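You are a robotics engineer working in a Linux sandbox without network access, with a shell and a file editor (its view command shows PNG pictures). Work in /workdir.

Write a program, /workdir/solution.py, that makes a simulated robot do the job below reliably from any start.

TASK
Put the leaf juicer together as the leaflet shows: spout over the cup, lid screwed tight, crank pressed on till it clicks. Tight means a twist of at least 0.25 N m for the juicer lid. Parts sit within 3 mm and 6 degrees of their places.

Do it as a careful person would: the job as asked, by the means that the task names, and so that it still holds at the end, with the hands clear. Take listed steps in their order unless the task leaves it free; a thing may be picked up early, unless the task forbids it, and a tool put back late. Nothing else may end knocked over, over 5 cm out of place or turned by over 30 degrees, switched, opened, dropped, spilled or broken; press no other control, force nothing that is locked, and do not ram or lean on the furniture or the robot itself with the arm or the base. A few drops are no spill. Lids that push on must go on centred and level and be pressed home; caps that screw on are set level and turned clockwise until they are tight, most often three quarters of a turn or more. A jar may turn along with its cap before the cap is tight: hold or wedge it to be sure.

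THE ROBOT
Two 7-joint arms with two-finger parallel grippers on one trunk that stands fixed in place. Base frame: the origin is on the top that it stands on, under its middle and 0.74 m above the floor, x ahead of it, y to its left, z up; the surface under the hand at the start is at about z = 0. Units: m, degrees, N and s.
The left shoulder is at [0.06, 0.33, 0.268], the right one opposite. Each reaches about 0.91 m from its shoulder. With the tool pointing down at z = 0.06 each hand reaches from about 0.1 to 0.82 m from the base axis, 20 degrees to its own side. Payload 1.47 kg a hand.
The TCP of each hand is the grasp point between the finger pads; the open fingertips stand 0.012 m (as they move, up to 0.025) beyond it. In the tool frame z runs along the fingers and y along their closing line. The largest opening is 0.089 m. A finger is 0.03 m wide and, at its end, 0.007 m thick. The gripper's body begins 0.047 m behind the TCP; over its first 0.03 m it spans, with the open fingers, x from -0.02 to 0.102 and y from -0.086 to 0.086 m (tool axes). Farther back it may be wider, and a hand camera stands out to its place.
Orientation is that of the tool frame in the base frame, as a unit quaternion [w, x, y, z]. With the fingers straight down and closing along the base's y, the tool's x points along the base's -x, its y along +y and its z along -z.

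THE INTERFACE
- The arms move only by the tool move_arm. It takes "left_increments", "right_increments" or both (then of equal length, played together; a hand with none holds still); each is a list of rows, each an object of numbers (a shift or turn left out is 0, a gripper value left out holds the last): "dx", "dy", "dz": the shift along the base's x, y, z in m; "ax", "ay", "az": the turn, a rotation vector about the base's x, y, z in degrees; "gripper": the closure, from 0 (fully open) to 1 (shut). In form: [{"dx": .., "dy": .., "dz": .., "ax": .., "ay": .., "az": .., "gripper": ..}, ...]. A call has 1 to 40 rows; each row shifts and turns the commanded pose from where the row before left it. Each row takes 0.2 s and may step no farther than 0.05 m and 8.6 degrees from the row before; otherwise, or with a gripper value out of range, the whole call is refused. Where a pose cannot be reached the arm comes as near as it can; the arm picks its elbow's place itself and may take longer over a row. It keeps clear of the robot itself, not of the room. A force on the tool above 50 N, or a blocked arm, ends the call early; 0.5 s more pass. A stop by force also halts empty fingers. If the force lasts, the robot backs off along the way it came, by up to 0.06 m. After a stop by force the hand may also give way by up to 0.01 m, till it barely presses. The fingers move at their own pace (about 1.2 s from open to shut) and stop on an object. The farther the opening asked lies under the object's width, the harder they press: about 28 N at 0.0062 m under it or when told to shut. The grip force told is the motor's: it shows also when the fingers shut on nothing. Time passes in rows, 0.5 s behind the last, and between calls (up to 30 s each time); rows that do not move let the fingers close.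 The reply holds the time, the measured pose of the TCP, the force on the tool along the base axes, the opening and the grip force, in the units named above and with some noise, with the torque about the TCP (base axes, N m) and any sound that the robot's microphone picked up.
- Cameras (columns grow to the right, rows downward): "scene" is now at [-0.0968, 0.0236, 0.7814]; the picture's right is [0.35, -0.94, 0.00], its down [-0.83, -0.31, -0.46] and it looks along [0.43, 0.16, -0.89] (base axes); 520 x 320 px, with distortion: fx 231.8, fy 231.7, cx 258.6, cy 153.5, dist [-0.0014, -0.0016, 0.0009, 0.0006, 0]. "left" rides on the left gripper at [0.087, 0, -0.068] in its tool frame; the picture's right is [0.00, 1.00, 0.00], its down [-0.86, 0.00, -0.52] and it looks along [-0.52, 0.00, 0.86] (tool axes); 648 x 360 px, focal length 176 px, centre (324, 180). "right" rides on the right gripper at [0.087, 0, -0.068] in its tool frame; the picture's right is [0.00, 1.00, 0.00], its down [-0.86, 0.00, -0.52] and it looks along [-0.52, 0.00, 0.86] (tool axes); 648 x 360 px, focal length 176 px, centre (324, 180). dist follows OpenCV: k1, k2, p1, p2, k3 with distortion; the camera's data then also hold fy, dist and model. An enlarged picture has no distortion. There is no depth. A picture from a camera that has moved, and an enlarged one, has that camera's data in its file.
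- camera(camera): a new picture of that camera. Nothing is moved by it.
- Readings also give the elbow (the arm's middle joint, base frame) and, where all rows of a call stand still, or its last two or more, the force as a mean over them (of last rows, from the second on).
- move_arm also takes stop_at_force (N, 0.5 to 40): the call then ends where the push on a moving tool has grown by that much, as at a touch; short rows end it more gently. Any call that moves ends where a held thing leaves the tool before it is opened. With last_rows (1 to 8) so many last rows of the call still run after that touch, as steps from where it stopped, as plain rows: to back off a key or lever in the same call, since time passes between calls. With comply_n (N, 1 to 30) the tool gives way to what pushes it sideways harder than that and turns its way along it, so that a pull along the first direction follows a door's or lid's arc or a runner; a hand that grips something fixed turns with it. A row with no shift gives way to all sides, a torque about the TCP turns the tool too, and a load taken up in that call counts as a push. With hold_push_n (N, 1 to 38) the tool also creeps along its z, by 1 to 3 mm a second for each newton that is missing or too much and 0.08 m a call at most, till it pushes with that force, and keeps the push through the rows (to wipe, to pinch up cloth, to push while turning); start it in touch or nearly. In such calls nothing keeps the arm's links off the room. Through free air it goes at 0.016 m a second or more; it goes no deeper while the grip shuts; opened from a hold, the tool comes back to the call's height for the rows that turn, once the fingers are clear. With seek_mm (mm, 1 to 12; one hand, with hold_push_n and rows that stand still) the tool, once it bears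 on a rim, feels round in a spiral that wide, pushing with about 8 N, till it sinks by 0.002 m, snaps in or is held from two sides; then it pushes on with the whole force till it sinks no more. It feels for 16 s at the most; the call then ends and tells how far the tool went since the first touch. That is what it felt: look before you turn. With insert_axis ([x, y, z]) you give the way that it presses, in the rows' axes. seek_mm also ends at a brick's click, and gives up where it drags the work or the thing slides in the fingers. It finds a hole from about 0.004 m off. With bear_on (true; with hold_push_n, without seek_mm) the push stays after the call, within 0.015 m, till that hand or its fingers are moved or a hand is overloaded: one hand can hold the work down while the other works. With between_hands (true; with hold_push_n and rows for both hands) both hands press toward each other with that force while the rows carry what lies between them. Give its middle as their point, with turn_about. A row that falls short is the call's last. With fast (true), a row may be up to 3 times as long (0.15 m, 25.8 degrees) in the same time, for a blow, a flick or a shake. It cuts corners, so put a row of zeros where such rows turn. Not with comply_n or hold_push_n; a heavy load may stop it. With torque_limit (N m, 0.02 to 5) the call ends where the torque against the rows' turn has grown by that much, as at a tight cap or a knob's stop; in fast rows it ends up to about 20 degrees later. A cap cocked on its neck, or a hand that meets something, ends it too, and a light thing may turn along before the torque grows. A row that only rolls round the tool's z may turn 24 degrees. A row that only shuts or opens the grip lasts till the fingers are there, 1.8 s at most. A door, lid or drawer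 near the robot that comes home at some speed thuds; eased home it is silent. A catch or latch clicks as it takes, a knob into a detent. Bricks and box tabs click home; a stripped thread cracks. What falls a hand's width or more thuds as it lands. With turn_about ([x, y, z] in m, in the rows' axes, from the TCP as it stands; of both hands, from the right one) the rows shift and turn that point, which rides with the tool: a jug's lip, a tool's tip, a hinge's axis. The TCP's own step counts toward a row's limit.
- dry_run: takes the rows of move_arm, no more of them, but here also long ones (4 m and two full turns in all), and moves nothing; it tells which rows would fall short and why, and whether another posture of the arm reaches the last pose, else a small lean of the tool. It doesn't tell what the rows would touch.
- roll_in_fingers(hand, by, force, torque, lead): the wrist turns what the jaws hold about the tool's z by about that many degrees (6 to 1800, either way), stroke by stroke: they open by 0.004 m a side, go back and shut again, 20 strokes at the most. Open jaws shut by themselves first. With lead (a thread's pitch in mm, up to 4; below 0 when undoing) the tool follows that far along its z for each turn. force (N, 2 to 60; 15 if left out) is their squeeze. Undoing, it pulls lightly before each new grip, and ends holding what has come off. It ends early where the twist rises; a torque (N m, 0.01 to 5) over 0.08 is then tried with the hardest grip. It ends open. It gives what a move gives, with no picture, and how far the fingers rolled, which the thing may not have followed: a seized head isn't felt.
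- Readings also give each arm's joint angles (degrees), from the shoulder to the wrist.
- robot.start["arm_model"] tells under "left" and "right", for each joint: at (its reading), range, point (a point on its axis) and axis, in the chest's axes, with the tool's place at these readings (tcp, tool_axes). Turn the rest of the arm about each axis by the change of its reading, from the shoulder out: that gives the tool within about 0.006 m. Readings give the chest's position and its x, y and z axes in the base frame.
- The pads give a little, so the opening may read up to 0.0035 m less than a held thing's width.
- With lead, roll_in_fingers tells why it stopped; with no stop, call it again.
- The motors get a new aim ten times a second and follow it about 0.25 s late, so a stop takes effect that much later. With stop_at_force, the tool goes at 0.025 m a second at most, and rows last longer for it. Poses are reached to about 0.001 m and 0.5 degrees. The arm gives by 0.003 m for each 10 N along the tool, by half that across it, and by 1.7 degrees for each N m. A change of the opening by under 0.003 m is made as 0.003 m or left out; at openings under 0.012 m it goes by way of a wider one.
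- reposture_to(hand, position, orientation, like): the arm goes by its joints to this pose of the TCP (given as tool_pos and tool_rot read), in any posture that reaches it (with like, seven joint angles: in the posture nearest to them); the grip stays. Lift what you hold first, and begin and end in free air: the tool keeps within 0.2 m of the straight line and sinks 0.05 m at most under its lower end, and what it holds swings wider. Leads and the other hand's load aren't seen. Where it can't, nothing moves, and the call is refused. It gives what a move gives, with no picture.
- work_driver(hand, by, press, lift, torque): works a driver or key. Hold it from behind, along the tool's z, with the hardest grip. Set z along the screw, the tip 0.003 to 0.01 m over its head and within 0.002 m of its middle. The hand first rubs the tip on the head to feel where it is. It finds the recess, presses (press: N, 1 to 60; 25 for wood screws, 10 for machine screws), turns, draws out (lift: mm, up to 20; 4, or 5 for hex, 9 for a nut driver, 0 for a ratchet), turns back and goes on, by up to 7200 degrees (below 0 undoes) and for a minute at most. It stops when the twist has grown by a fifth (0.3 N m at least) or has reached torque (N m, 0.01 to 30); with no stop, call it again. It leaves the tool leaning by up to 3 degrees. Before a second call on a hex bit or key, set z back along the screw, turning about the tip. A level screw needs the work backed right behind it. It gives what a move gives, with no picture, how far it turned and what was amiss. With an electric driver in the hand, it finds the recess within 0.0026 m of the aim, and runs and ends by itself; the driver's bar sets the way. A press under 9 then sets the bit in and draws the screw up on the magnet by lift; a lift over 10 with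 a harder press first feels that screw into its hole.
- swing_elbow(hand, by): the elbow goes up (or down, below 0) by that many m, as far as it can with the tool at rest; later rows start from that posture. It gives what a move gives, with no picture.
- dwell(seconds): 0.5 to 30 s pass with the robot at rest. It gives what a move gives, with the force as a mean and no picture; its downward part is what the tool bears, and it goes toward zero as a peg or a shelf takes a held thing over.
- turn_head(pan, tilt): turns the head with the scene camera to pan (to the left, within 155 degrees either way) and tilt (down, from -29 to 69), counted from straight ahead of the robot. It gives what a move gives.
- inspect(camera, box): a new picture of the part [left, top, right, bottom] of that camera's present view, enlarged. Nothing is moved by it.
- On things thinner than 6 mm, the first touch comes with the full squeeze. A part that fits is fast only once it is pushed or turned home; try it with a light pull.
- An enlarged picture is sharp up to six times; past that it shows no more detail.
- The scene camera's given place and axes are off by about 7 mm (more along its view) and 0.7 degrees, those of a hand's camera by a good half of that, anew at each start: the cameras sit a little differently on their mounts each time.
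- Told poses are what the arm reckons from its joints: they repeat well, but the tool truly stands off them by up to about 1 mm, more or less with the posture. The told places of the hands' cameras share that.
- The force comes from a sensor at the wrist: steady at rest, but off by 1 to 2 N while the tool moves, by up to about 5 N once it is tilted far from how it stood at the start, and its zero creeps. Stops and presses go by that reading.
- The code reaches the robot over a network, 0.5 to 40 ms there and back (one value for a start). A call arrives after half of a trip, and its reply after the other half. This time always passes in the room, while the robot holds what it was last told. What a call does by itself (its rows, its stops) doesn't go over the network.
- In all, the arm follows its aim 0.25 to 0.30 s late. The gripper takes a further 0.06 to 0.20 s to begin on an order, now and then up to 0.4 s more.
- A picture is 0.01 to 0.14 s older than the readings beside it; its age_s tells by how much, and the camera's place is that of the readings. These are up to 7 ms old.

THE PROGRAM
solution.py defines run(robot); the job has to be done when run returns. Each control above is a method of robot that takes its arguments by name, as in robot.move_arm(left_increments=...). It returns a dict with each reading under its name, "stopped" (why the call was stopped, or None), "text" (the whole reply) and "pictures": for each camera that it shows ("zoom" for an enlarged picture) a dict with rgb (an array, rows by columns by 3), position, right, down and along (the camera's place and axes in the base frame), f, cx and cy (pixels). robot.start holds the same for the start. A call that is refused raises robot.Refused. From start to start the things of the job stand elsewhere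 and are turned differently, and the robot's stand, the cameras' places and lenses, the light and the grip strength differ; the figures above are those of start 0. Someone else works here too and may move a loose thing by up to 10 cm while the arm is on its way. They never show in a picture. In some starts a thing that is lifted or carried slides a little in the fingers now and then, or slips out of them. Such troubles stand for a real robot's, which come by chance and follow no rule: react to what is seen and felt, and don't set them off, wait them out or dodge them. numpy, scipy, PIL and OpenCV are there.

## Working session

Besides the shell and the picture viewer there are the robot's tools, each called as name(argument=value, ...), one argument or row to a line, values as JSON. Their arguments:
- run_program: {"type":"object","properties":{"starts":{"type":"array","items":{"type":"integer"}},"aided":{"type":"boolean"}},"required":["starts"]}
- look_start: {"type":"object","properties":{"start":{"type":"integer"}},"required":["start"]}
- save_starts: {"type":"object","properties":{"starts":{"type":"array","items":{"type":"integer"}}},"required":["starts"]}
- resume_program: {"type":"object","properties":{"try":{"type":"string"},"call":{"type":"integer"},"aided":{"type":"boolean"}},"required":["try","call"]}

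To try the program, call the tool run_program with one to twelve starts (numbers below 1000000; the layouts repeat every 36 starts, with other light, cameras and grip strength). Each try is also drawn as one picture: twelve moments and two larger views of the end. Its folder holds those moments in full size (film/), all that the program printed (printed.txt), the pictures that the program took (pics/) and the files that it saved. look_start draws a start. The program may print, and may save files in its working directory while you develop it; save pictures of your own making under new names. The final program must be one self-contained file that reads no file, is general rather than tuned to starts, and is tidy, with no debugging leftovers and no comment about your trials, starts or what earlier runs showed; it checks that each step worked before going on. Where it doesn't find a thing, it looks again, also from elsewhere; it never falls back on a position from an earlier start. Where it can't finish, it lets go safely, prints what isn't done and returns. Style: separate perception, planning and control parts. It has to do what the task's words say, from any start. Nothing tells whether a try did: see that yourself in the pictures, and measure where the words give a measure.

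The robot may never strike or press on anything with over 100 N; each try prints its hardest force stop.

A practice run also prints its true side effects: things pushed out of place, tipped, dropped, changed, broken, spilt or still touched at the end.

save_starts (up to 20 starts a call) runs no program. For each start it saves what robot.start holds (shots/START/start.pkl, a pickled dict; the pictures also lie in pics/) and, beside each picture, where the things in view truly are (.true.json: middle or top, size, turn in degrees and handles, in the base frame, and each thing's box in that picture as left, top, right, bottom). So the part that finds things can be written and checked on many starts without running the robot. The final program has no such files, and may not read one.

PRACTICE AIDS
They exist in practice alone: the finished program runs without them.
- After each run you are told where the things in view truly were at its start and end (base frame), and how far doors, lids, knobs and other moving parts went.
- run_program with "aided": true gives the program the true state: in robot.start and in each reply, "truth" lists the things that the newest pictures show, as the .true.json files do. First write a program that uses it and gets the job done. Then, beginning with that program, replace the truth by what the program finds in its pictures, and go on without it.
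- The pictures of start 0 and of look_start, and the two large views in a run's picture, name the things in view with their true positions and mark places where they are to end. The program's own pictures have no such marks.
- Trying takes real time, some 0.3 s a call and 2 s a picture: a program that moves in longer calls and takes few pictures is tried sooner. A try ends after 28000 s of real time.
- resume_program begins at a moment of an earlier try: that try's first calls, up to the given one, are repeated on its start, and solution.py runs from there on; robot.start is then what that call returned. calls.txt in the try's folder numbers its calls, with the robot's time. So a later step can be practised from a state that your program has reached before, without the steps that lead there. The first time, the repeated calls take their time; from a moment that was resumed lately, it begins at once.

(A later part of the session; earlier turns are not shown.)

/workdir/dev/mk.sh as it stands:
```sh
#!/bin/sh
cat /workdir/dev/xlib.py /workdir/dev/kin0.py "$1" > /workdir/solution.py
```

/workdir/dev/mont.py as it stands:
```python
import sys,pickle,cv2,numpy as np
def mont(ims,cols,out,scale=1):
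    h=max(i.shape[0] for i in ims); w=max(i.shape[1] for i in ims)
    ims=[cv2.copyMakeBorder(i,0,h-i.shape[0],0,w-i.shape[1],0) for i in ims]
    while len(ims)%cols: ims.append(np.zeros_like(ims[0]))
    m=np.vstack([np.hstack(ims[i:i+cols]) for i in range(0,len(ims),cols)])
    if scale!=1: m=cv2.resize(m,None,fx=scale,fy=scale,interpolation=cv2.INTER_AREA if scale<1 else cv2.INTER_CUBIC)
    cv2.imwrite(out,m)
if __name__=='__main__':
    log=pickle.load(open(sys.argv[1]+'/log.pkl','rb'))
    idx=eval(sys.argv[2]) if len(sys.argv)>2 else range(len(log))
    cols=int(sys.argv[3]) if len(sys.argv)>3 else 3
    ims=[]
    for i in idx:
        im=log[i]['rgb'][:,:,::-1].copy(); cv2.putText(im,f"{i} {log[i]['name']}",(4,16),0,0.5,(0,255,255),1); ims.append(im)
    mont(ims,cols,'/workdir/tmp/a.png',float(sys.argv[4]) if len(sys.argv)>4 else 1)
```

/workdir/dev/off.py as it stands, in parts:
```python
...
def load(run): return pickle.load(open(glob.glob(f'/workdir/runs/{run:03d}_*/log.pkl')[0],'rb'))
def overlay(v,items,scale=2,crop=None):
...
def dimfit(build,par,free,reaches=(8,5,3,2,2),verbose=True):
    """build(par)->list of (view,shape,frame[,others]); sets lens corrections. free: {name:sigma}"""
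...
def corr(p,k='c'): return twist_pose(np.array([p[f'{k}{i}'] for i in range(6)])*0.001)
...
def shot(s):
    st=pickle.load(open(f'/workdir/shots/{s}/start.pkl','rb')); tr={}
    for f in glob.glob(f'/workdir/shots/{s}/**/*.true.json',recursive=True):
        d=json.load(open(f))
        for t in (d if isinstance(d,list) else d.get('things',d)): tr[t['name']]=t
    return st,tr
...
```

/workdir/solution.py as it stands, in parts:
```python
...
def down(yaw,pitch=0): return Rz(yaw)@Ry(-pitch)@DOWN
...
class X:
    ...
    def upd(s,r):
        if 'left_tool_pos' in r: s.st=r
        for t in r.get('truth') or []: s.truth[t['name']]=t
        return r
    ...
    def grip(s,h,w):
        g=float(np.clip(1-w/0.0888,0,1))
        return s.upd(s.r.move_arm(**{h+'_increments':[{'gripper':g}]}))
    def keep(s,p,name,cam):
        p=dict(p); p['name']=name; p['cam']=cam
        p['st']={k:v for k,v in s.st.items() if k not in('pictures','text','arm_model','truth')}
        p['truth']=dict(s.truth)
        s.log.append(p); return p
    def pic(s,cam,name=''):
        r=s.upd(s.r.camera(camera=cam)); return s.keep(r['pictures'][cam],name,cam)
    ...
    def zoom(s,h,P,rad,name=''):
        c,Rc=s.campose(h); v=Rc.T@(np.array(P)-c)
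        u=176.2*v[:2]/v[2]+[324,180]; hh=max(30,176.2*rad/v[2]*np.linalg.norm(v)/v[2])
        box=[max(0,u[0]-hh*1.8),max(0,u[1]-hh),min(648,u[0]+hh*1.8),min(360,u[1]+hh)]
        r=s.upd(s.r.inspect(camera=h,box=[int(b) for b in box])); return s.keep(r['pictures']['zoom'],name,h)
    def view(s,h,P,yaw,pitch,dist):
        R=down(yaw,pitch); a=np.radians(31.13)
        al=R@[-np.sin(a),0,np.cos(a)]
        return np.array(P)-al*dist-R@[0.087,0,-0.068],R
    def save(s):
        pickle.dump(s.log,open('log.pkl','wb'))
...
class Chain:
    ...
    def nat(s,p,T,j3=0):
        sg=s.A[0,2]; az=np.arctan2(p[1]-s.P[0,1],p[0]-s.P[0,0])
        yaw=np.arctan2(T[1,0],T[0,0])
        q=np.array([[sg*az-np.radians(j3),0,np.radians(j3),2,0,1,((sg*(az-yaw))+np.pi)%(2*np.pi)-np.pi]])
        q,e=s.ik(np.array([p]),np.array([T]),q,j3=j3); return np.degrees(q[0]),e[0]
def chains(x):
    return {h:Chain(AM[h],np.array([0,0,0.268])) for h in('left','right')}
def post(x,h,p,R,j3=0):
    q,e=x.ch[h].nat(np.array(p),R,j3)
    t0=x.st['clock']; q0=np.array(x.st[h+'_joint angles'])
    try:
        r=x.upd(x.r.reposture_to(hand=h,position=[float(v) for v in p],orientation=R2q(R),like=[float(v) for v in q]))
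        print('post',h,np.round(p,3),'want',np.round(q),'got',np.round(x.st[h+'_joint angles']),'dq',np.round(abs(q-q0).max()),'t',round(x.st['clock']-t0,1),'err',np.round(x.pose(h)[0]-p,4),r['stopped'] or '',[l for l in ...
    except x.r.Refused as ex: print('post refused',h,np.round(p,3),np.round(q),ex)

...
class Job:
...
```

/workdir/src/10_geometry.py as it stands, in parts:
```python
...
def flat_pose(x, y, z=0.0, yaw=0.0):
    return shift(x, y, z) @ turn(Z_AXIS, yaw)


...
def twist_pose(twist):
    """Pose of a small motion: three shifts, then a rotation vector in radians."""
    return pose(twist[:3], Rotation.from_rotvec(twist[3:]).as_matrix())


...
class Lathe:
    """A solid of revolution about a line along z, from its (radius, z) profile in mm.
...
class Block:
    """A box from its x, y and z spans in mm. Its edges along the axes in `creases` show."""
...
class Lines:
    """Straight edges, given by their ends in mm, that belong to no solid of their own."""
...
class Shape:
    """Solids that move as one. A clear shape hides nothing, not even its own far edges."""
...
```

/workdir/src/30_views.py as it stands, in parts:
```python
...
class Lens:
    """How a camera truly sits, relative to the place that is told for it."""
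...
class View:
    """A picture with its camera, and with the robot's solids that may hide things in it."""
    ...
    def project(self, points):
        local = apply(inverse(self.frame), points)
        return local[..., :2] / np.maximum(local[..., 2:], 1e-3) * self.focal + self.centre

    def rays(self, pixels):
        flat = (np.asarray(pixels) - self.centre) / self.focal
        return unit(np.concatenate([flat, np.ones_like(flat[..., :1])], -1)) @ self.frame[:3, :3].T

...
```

View /workdir/tmp/a.png

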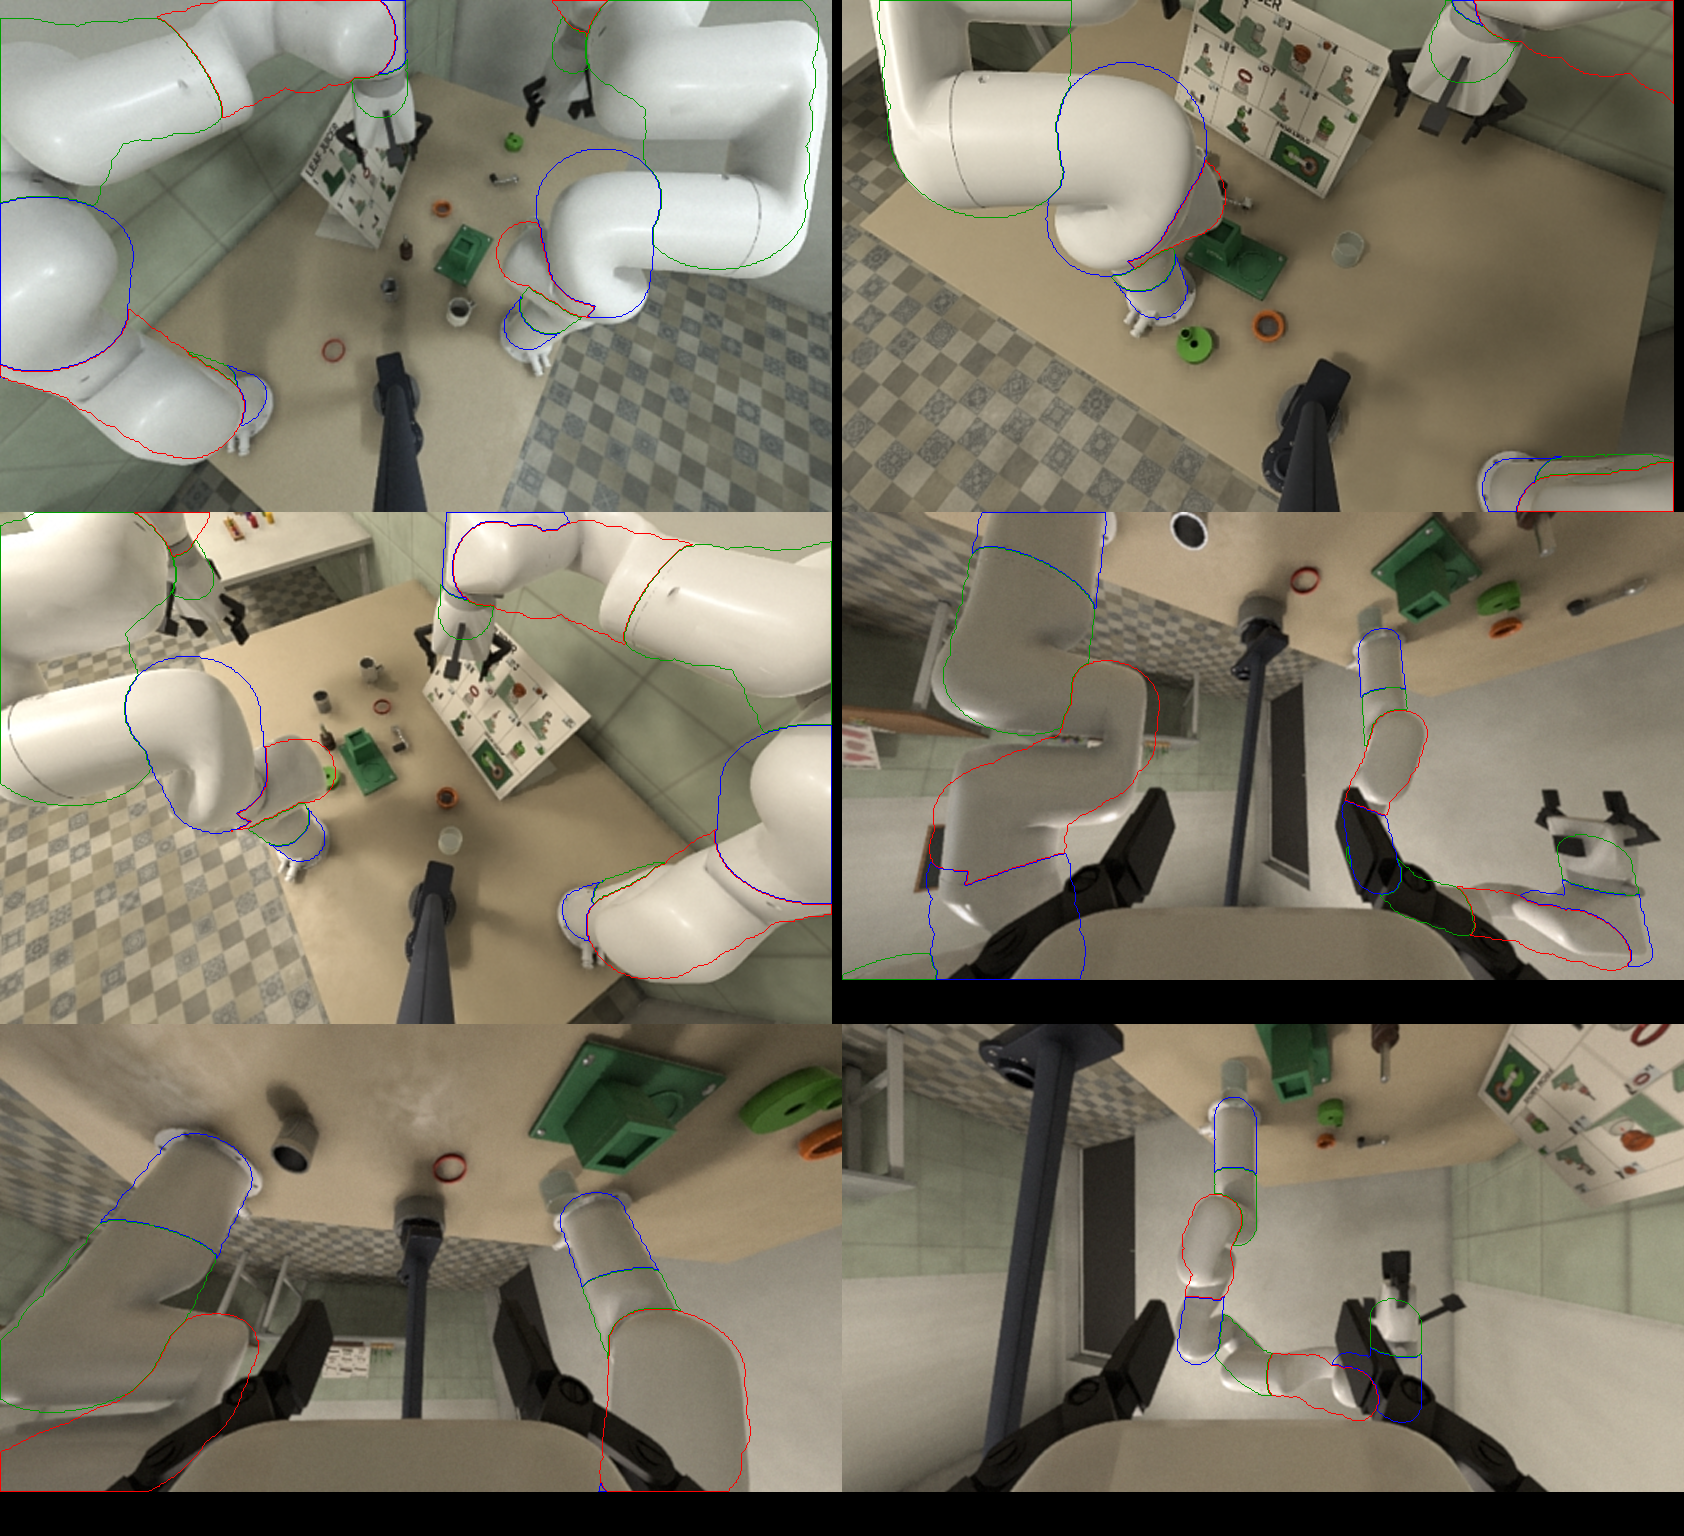

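```bash
cd /workdir; cat > tmp/o2.py <<'E'
exec(open('/workdir/dev/off.py').read())
L=load(7); ims=[]
for i,(x0,y0) in ((0,(260,40)),(1,(260,30)),(2,(260,110)),(3,(95,0))):
    im=L[i]['rgb'][y0:y0+110,x0:x0+130,::-1]; im=np.clip((im/255.)**0.6*255,0,255).astype(np.uint8)
    im=cv2.resize(im,None,fx=5,fy=5,interpolation=cv2.INTER_CUBIC); ims.append(im); print(L[i]['position'],L[i]['along'])
for s in (8,4):
    st,tr=shot(s); v=View(st['pictures']['scene'],Lens()); u=v.project([0,0,0.03]).astype(int)
    im=st['pictures']['scene']['rgb'][u[1]-50:u[1]+60,u[0]-65:u[0]+65,::-1]; im=np.clip((im/255.)**0.6*255,0,255).astype(np.uint8)
    ims.append(cv2.resize(im,None,fx=5,fy=5,interpolation=cv2.INTER_CUBIC)); print(u,v.eye)
mont(ims,3,'/workdir/tmp/a.png')
E
python3 tmp/o2.py
```

```text
[0.38 0.22 0.37] [-0.86 -0.49 -0.16]
[0.38 0.22 0.37] [-0.86 -0.49 -0.16]
[0.34 0.06 0.29] [-0.87 -0.15 -0.48]
[0.3  0.16 0.35] [-0.34 -0.94 -0.  ]
[271 223] [-0.1   0.02  0.78]
[243 246] [-0.1  -0.02  0.78]
```

View /workdir/tmp/a.png

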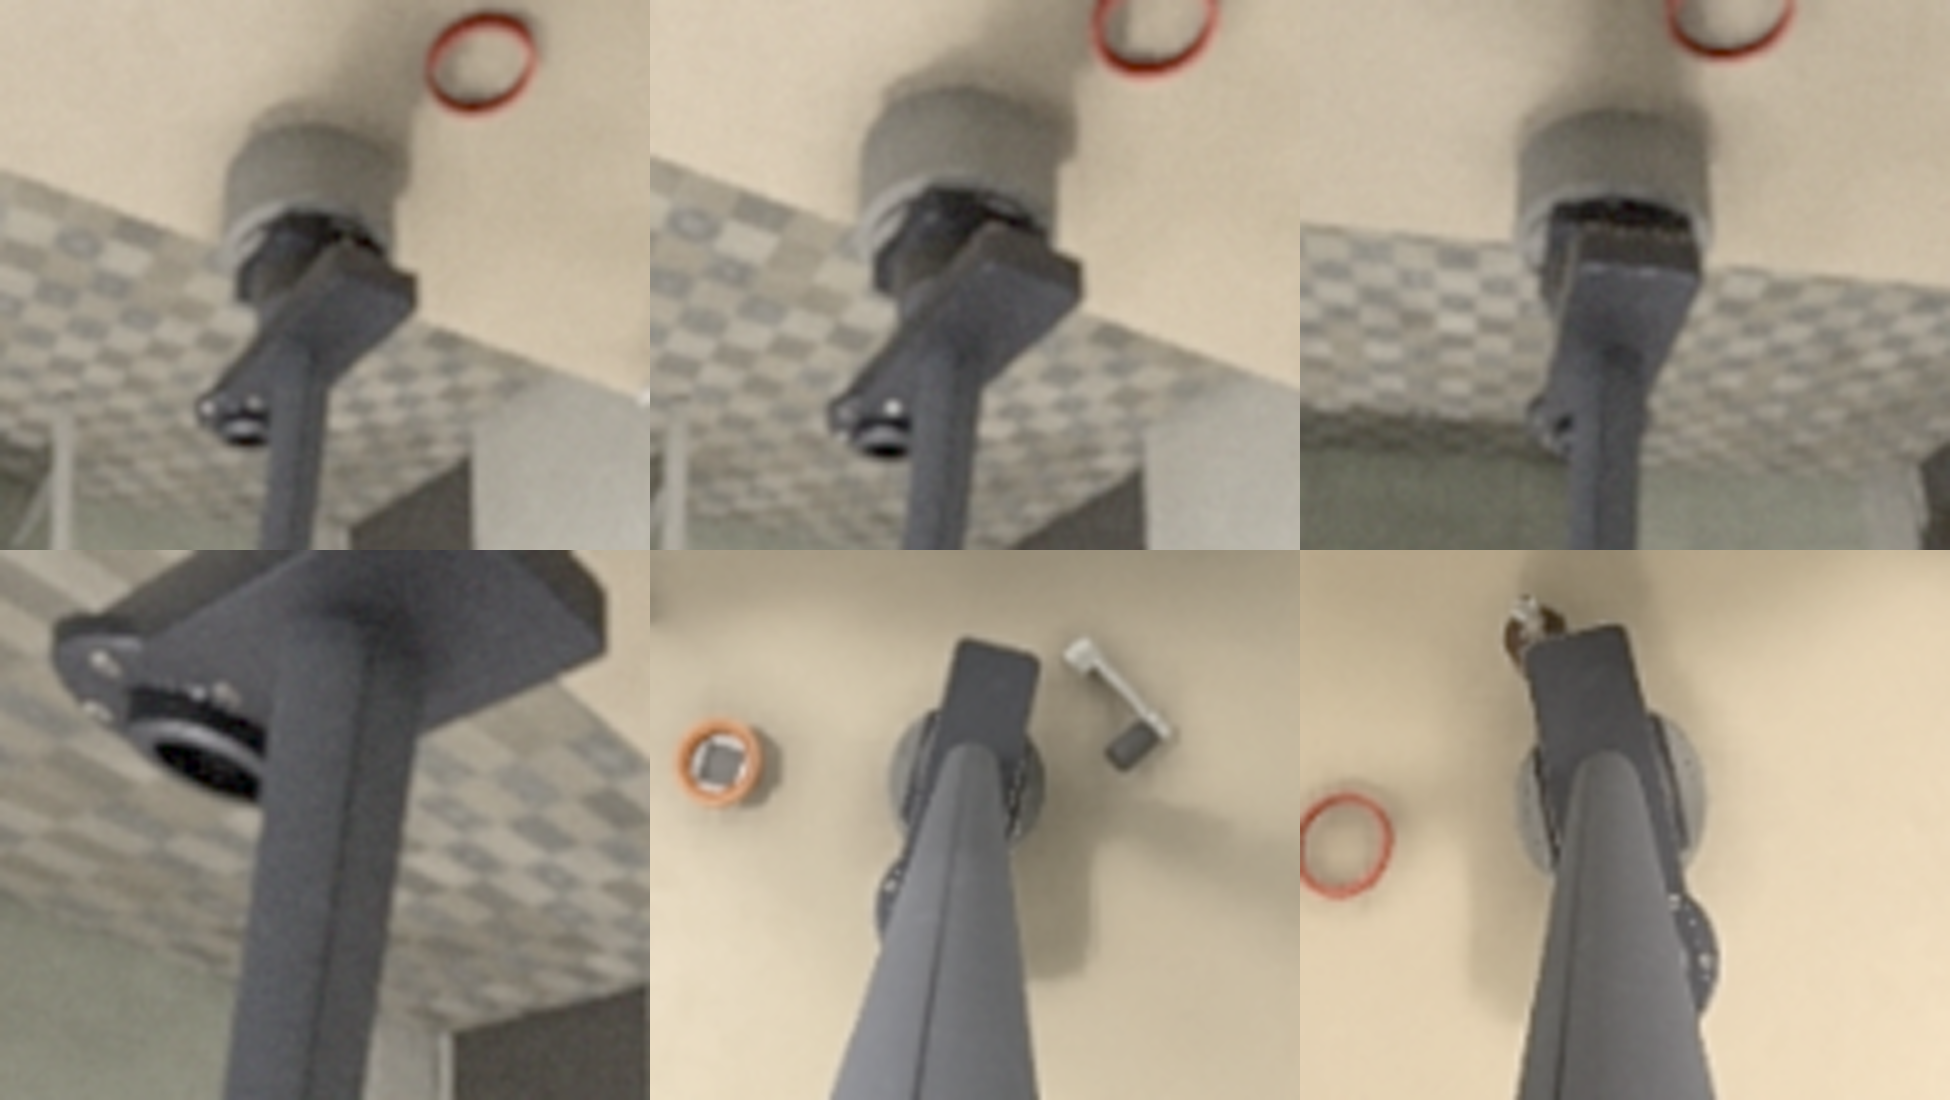

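```bash
cd /workdir; cat > tmp/o3.py <<'E'
exec(open('/workdir/dev/off.py').read())
np.set_printoptions(precision=0)
L=load(7); lens=Lens(); lens.correction=twist_pose(np.array([5.2,-1.1,-12.3,0,0,0])*MM)
V=[View(L[i],lens) for i in range(4)]+[View(shot(s)[0]['pictures']['scene'],Lens()) for s in (8,4)]
O=[(260,40),(260,30),(260,110),(95,0),(271-65,223-50),(243-65,246-50)]
def ray(k,u): 
    u=(np.array(u,float)-[650*(k%3),550*(k//3)]+0.5)/5-0.5+O[k]; return V[k].eye,V[k].rays(u)
def tri(obs):
    A=0;b=0
    for k,u in obs:
        e,r=ray(k,u); M=np.eye(3)-np.outer(r,r); A=A+M; b=b+M@e
    p=np.linalg.solve(A,b); print(p*1000,[round(np.linalg.norm(np.cross(ray(k,u)[1],p-ray(k,u)[0]))*1000) for k,u in obs])
tri([(0,(345,272)),(1,(990,265)),(2,(1580,265)),(4,(958,636)),(5,(1525,640))])
tri([(0,(416,300)),(1,(1083,292)),(2,(1700,275)),(3,(607,645)),(4,(1043,655)),(5,(1627,622))])
tri([(0,(300,358)),(1,(950,358)),(2,(1612,365)),(3,(350,650)),(4,(972,775)),(5,(1607,785))])
tri([(0,(245,437)),(1,(885,445)),(3,(215,775))])
def onx(k,u,x):
    e,r=ray(k,u); print((e+r*(x-e[0])/r[0])*1000)
onx(2,(1580,235),0.045); onx(2,(1518,170),-0.03);onx(2,(1710,170),-0.03); onx(2,(1620,108),0.02);onx(2,(1620,195),0.02); onx(2,(1570,540),-0.03);onx(2,(1640,540),-0.03)
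for k,u in ((4,(888,785)),(4,(1045,785)),(5,(1515,805)),(5,(1705,790))):
    e,r=ray(k,u); print((e+r*(0.05-e[2])/r[2])*1000)
E
python3 tmp/o3.py
```

```text
[ 80.  30. 113.] [3, 2, 5, 7, 3]
[ 78. -18. 110.] [3, 1, 4, 2, 6, 5]
[  3.   6. 110.] [2, 1, 6, 1, 4, 2]
[-129.  -21.   92.] [1, 1, 0]
[45. 21. 71.]
[-30.  47. -23.]
[-30. -63. -39.]
[ 20.  -1. -29.]
[20. -1. 27.]
[-30.  13. 184.]
[-30. -19. 182.]
[-5. 57. 50.]
[ 20. -38.  50.]
[11. 55. 50.]
[ -5. -40.  50.]
```

```bash
cd /workdir; cat > dev/e11.py <<'E'
def run(robot):
    j=Job(robot); x=j.x
    B=np.array([0.238,-0.175,0.04])
    post(x,'left',[0.25,0.45,0.3],down(220))
    h='right'
    for yaw,pitch in ((150,0),(200,0),(250,0),(100,0),(150,-20),(215,-15),(120,15)):
        p,R=x.view(h,B+[0,-0.02,0],yaw,pitch,0.24)
        post(x,h,p,R); x.upd(robot.dwell(seconds=0.5)); x.zoom(h,B+[0,-0.02,0],0.1,'base')
    post(x,h,[0.45,-0.62,0.12],down(150))
    for w in (0.0888,0.07,0.05,0.03,0.012,0):
        x.grip(h,w); x.upd(robot.dwell(seconds=0.5)); x.pic(h,'fingers %g'%w)
        r=x.upd(robot.inspect(camera=h,box=[324-150,100,324+150,266])); x.keep(r['pictures']['zoom'],'fingers %g'%w,h)
    x.grip(h,0.0888)
    post(x,h,[0.42,-0.3,0.3],down(150))
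    post(x,'left',[0.3,0.2,0.3],down(150))
    G=np.array([0.36,-0.12,0.33])
    for yaw,w in ((180,0.0888),(90,0.0888),(90,0.03),(135,0.05)):
        post(x,h,G,down(yaw)); x.grip(h,w)
        p,R=x.view('left',G+[0,0,0.07],270,-58,0.36); post(x,'left',p,R)
        x.zoom('left',G+[0,0,0.08],0.16,'gripper')
    post(x,'left',[0.25,0.45,0.3],down(220))
    for yaw,pitch in ((150,-25),(185,-30),(120,-35)):
        p,R=x.view(h,[0.04,0,0.08],yaw,pitch,0.3); post(x,h,p,R); x.grip(h,0.0888); x.zoom(h,[0.02,0,0.08],0.11,'mast')
    x.save()
E
sh dev/mk.sh dev/e11.py; python3 - <<'E'
exec(open('/workdir/solution.py').read())
x=X.__new__(X)
np.set_printoptions(precision=3,suppress=True)
ch=chains(x)
for h,P,y,pi,d in [('left',[0.36,-0.12,0.4],270,-58,0.36),('left',[0.36,-0.12,0.4],270,58,0.36)]+[('right',[0.04,0,0.08],a,b,0.3) for a,b in ((150,-25),(150,25),(185,30),(120,35))]+[('right',[0.238,-0.195,0.04],a,b,0.24) for a,b in ((150,0),(200,0),(250,0),(100,0),(150,-20),(215,-15),(120,15))]:
    p,R=x.view(h,P,y,pi,d); q,e=ch[h].nat(p,R); print(h,y,pi,p,R[:,2],(p+R@[0.087,0,-0.068]),q.round(),e.round(4))
E
```

```text
left 270 -58 [ 0.36  -0.271  0.611] [ 0.     0.848 -0.53 ] [ 0.36  -0.283  0.721] [ 70.  46.   0.  23.  -8. 164. 162.] 0.4306
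left 270 58 [0.36  0.136 0.443] [-0.    -0.848 -0.53 ] [0.36  0.24  0.405] [ -3. -35.   0. 131.  58.  89.  84.] 0.0
right 150 -25 [0.024 0.009 0.28 ] [ 0.366 -0.211 -0.906] [ 0.068 -0.016  0.378] [108. -12.   0. 121. -16.  90. 141.] 0.0
right 150 25 [ 0.163 -0.071  0.222] [-0.366  0.211 -0.906] [ 0.256 -0.125  0.247] [ 49. -37.   0. 152.  26.  72.  69.] 0.0
right 185 30 [0.193 0.013 0.209] [-0.498 -0.044 -0.866] [0.302 0.023 0.225] [ 55.  -4.   0. 125.  23.  80.  42.] 0.0
right 120 35 [ 0.122 -0.142  0.196] [-0.287  0.497 -0.819] [ 0.177 -0.238  0.201] [ 28. -79.   0. 177.  35.  85.  83.] 0.0
right 150 0 [ 0.27  -0.214  0.177] [ 0.  0. -1.] [ 0.345 -0.257  0.245] [ 29. -47.   0. 163.  -0.  64.  59.] 0.0
right 200 0 [ 0.273 -0.182  0.177] [ 0.  0. -1.] [ 0.355 -0.153  0.245] [ 35. -41.   0. 160.  -0.  61.  15.] 0.0
right 250 0 [ 0.251 -0.16   0.177] [ 0.  0. -1.] [ 0.28  -0.078  0.245] [ 42. -42.   0. 161.  -0.  61. -28.] 0.0
right 100 0 [ 0.244 -0.232  0.177] [ 0.  0. -1.] [ 0.26  -0.317  0.245] [ 28. -56.   0. 167.  -0.  69. 108.] 0.0
right 150 -20 [ 0.227 -0.189  0.182] [ 0.296 -0.171 -0.94 ] [ 0.278 -0.218  0.275] [ 60. -57.   0. 169. -21.  70.  98.] 0.0
right 215 -15 [ 0.238 -0.195  0.182] [ 0.212  0.148 -0.966] [ 0.293 -0.157  0.271] [ 38. -73.   0. 176.  -1.  62.   3.] 0.0
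right 120 15 [ 0.274 -0.257  0.163] [-0.129  0.224 -0.966] [ 0.325 -0.345  0.206] [  6. -44.   0. 164.  15.  67.  59.] 0.0
```

```bash
cd /workdir; sed -i 's/270,-58,0.36/270,58,0.36/; s/((150,-25),(185,-30),(120,-35))/((150,25),(185,30),(215,25))/; s/(215,-15),(120,15)/(180,20),(120,15)/' dev/e11.py; sh dev/mk.sh dev/e11.py
```

```text
(no output)
```

run_program(
  starts=[27],
  aided=true,
)

```text
start 27: the program ran to its end; ended at 72 s after 78 calls; force stops 0; side effects: none; picture: runs/015_start27/film.png
truly, at the start (base frame, m): juice cup middle [0.119, -0.211, 0.026], turned -173.0 degrees; foam sieve middle [0.259, -0.511, 0.012], turned 41.0 degrees; spouted bowl middle [0.307, 0.165, 0.035], turned 109.0 degrees; strainer basket middle [0.142, 0.182, 0.031], turned -19.0 degrees; seal ring middle [0.117, -0.028, 0.005], turned -15.0 degrees; juicer auger middle [0.365, -0.186, 0.053], turned 19.0 degrees; juicer lid middle [0.281, -0.382, 0.022], turned 159.0 degrees; juicer crank middle [0.387, -0.562, 0.011], turned -179.0 degrees; juicer leaflet middle [0.631, -0.216, 0.133], turned -79.0 degrees
truly, at the end (base frame, m): juice cup middle [0.119, -0.211, 0.026], turned -173.0 degrees; foam sieve middle [0.259, -0.511, 0.012], turned 41.0 degrees; spouted bowl middle [0.307, 0.165, 0.035], turned 109.0 degrees; strainer basket middle [0.142, 0.182, 0.031], turned -19.0 degrees; seal ring middle [0.117, -0.028, 0.005], turned -15.0 degrees; juicer auger middle [0.365, -0.186, 0.053], turned 19.0 degrees; juicer lid middle [0.281, -0.382, 0.022], turned 159.0 degrees; juicer crank middle [0.387, -0.562, 0.011], turned -179.0 degrees
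got [  6. -44.   0. 164.  15.  67.  59.] dq 41.0 t 1.5 err [-0.0003 -0.0003 -0.0004]  []
post right [ 0.45 -0.62  0.12] want [-37.  11.   0. 122.   0.  47.  -7.] got [-35.  11.  -2. 122.   1.  46.  -7.] dq 66.0 t 2.8 err [-0.0005 -0.0001  0.0003]  []
post right [ 0.42 -0.3   0.3 ] want [  5. -23.   0. 128.  -0.  75.  35.] got [  4. -23.   0. 128.   0.  75.  35.] dq 42.0 t 1.6 err [-0.0004  0.0008  0.0005]  []
post left [0.3 0.2 0.3] want [ 28. -41.   0. 140.  -0.  81.  -2.] got [ 28. -41.   1. 140.   0.  81.  -2.] dq 60.0 t 1.9 err [-0.0002 -0.0005  0.0006]  []
post right [ 0.36 -0.12  0.33] want [ 35. -22.   0. 122.  -0.  80.  35.] got [ 34. -22.   1. 122.   0.  80.  35.] dq 31.0 t 1.3 err [-0.0003  0.0006  0.0005]  []
post left [0.36  0.136 0.443] want [ -3. -35.   0. 131.  58.  89.  84.] got [ -2. -35.  -0. 130.  58.  89.  84.] dq 86.0 t 2.4 err [-0.      0.0005  0.0001]  []
post right [ 0.36 -0.12  0.33] want [ 35. -22.   0. 122.  -0.  80. 125.] got [ 32. -22.   2. 122.   1.  80. 124.] dq 90.0 t 2.5 err [-0.0002  0.     -0.0003]  []
post left [0.36  0.136 0.443] want [ -3. -35.   0. 131.  58.  89.  84.] got [ -2. -35.  -0. 130.  58.  89.  84.] dq 1.0 t 0.7 err [-0.0002  0.0003 -0.0001]  []
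post right [ 0.36 -0.12  0.33] want [ 35. -22.   0. 122.  -0.  80. 125.] got [ 32. -22.   2. 122.   1.  80. 124.] dq 3.0 t 0.8 err [-0.0002  0.     -0.0003]  []
post left [0.36  0.136 0.443] want [ -3. -35.   0. 131.  58.  89.  84.] got [ -2. -35.  -0. 130.  58.  89.  84.] dq 1.0 t 0.8 err [-0.0002  0.0003 -0.0001]  []
post right [ 0.36 -0.12  0.33] want [ 35. -22.   0. 122.  -0.  80.  80.] got [ 35. -22.   0. 122.   0.  80.  80.] dq 44.0 t 1.6 err [-0.0002  0.     -0.0006]  []
post left [0.36  0.136 0.443] want [ -3. -35.   0. 131.  58.  89.  84.] got [ -2. -35.  -0. 130.  58.  89.  84.] dq 1.0 t 0.8 err [-0.0003  0.0003 -0.0001]  []
post left [0.25 0.45 0.3 ] want [-32. -52.   0. 145.  -0.  86.   8.] got [-32. -52.  -0. 146.  -0.  86.   8.] dq 76.0 t 2.2 err [ 0.      0.0001 -0.0002]  []
post right [ 0.163 -0.071  0.222] want [ 49. -37.   0. 152.  26.  72.  69.] got [ 46. -37.   2. 152.  27.  72.  68.] dq 30.0 t 1.5 err [-0.      0.0001 -0.0003]  []
post right [0.193 0.013 0.209] want [ 55.  -4.   0. 125.  23.  80.  42.] got [ 53.  -3.   2. 125.  23.  80.  42.] dq 33.0 t 1.4 err [0.0003 0.0002 0.0005]  []
post right [0.156 0.081 0.222] want [ 69.   8.   0. 108.  14.  86.  30.] got [ 66.   8.   3. 108.  14.  86.  31.] dq 17.0 t 1.0 err [-0.0001 -0.0004  0.0003]  []
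```

```bash
cd /workdir; python3 dev/mont.py runs/015_start27 "[0,2,5,7,8,10,14,16,18,19,20,21,22,23,24]" 3 0.95
```

```text
(no output)
```

View /workdir/tmp/a.png

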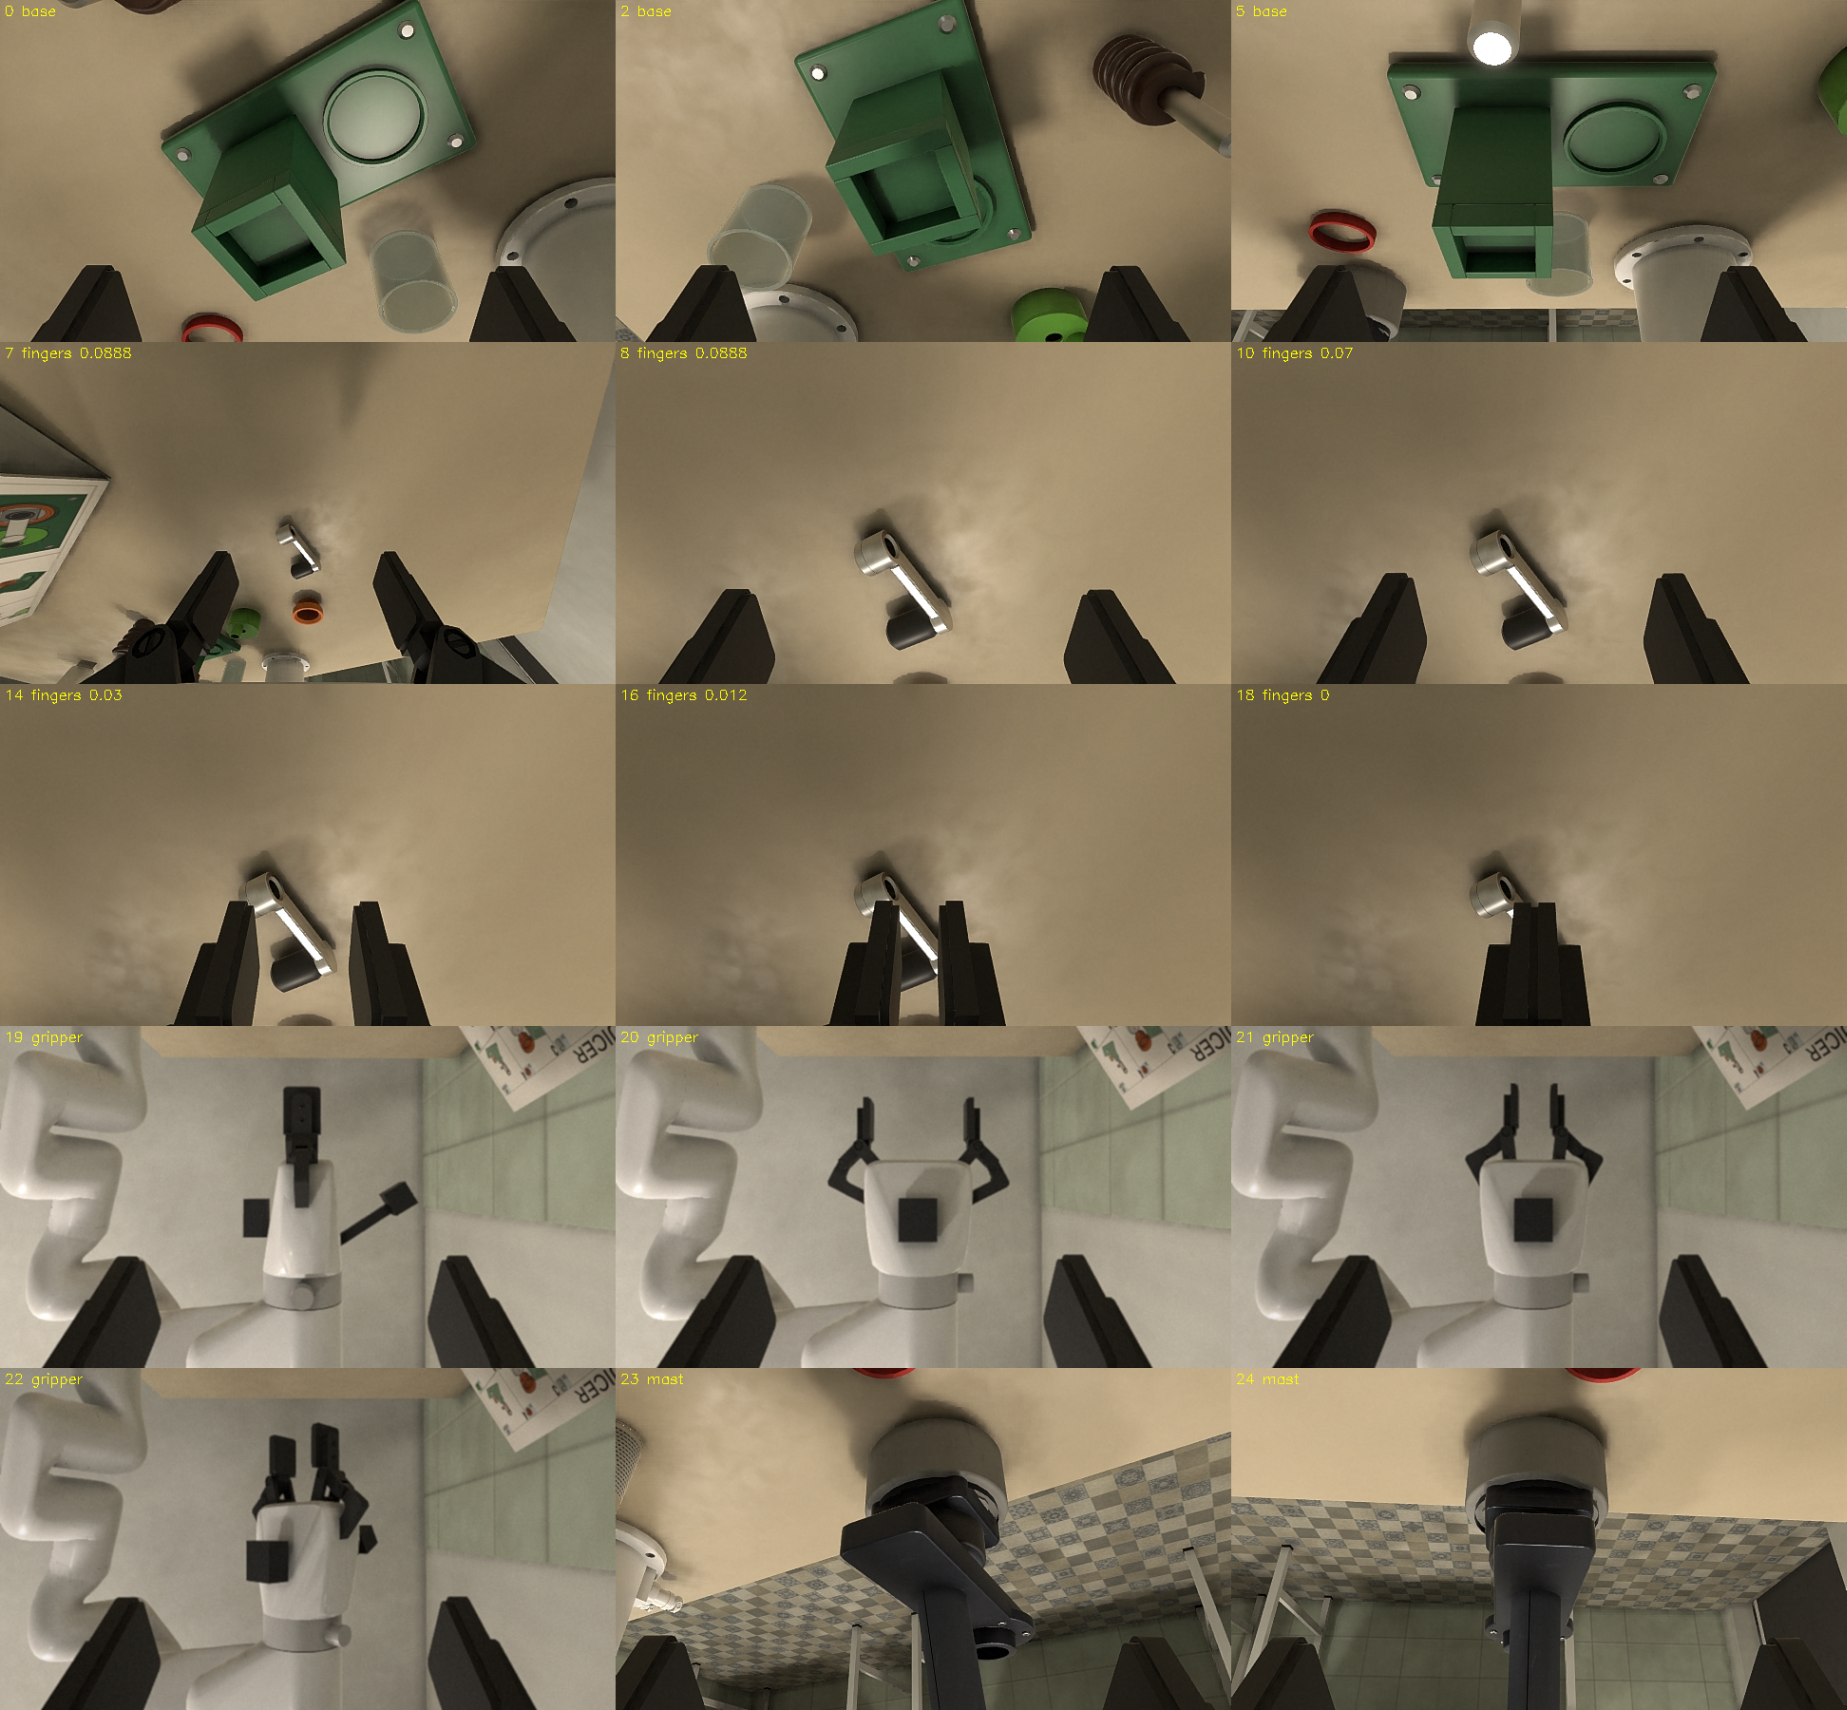

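```bash
cd /workdir; cat > tmp/f2.py <<'E'
exec(open('/workdir/dev/off.py').read())
L=load(15); L8=load(8); lr=Lens(); ll=Lens()
VR=[View(p,lr) for p in L]; VL=[View(p,ll) for p in L8]
def sq(a,z): return [(a,a,z),(-a,a,z),(-a,-a,z),(a,-a,z),(a,a,z)]
def base(p):
    o,i,h,f,t=p['o'],p['i'],p['h'],p['f'],p['t']
    sc=[Lathe([(p['sr'],t),(p['sr'],p['sh0']),(p['sr2'],p['sh']),(0,p['sh'])],at=(x,y),creases=(2,)) for x in (p['s0'],p['s1']) for y in (p['sy'],-p['sy'])]
    return Shape(Block((p['x0'],p['x1']),(-p['py'],p['py']),(p['z0'],p['pt']),'xy'),Block((-o,o),(-o,o),(t,f),''),
      *[Block((-o,o),(s*i,s*o),(f,h),'') for s in(1,-1)],*[Block((s*i,s*o),(-o,o),(f,h),'') for s in(1,-1)],
      Lathe([(p['ro'],t),(p['ro'],p['rh']),(p['ri'],p['rh']),(p['ri'],t)],at=(p['rx'],0)),*sc,
      lines=Lines(sq(o,h),sq(i,h),sq(i,f),sq(o,t),*[[(a*o,b*o,t),(a*o,b*o,h)] for a in(1,-1) for b in(1,-1)]))
def build(p):
    lr.correction=corr(p,'r'); ll.correction=corr(p,'l')
    F=flat_pose(p['bx']*MM,p['by']*MM,0,p['byaw']); B=base(p)
    out=[(VR[i],B,F) for i in range(7)]
    if p.get('left'): out+=[(VL[i],B,flat_pose(p['lx']*MM,p['ly']*MM,p['lz']*MM,p['byaw'])) for i in (0,2,3,4,6)]
    return out
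par=dict(bx=238,by=-175,byaw=-90,o=27,i=19,h=90,f=78,t=12,x0=-60,x1=116,py=50,s0=-48,s1=104,sy=38,sr=5,sr2=3,sh=14,sh0=13,ro=30.2,ri=27.3,rh=15,rx=67,z0=0.5,pt=11.5,lx=237.3,ly=-175,lz=0,
 **{f'r{i}':0 for i in range(6)},l0=5.2,l1=-1.1,l2=-12.3,l3=0,l4=0,l5=0)
if __name__=='__main__':
    cam={f'r{i}':8 for i in range(6)}; posef=dict(bx=2,by=2,byaw=1)
    par=dimfit(build,par,{**cam,**posef},(20,15,10,6))
    dims={k:2 for k in 'o i h f x0 x1 py s0 s1 sy ro ri rh rx sr sr2 sh sh0 z0 pt t'.split()}
    par=dimfit(build,par,{**cam,**posef,**dims},(5,3,2,2))
    par['left']=1; caml={**{f'l{i}':8 for i in range(6)},'lx':1,'ly':1,'lz':1}
    par=dimfit(build,par,caml,(6,4,2,2))
    pickle.dump(par,open('/workdir/tmp/par2.pkl','wb'))
    b=build(par)
    mont([overlay(v,[(s,f)],1.45) for v,s,f in [b[i] for i in (0,2,5,6)]],2,'/workdir/tmp/a.png')
E
python3 tmp/f2.py
```

```text
inl 0.57 r0=0.71(0.68)  r1=-2.17(0.43)  r2=4.56(0.21)  r3=1.57(1.84)  r4=0.07(2.89)  r5=1.91(4.08)  bx=238.29(0.12)  by=-173.90(0.09)  byaw=-89.77(0.28)
inl 0.86 r0=1.04(0.58)  r1=-1.47(0.50)  r2=4.69(1.73)  r3=3.83(1.93)  r4=-1.73(2.44)  r5=0.68(3.39)  bx=238.28(0.11)  by=-173.93(0.18)  byaw=-90.01(0.23)  o=26.99(0.21)  i=19.04(0.17)  h=90.28(0.47)  f=78.64(0.48)  x0=-60.14(0.49)  x1=115.66(0.86)  py=50.35(0.38)  s0=-48.33(0.48)  s1=103.92(0.80)  sy=38.30(0.35)  ro=30.86(0.21)  ri=27.08(0.22)  rh=15.66(0.36)  rx=66.63(0.52)  sr=5.00(2.00)  sr2=2.93(0.09)  sh=14.80(0.45)  sh0=13.00(2.00)  z0=2.59(0.51)  pt=8.88(0.41)  t=12.24(0.38)
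inl 0.82 l0=4.49(0.23)  l1=-0.33(0.46)  l2=-13.35(0.46)  l3=-1.58(1.15)  l4=-1.28(0.73)  l5=2.04(0.91)  lx=236.79(0.09)  ly=-174.72(0.10)  lz=-0.91(0.48)
```

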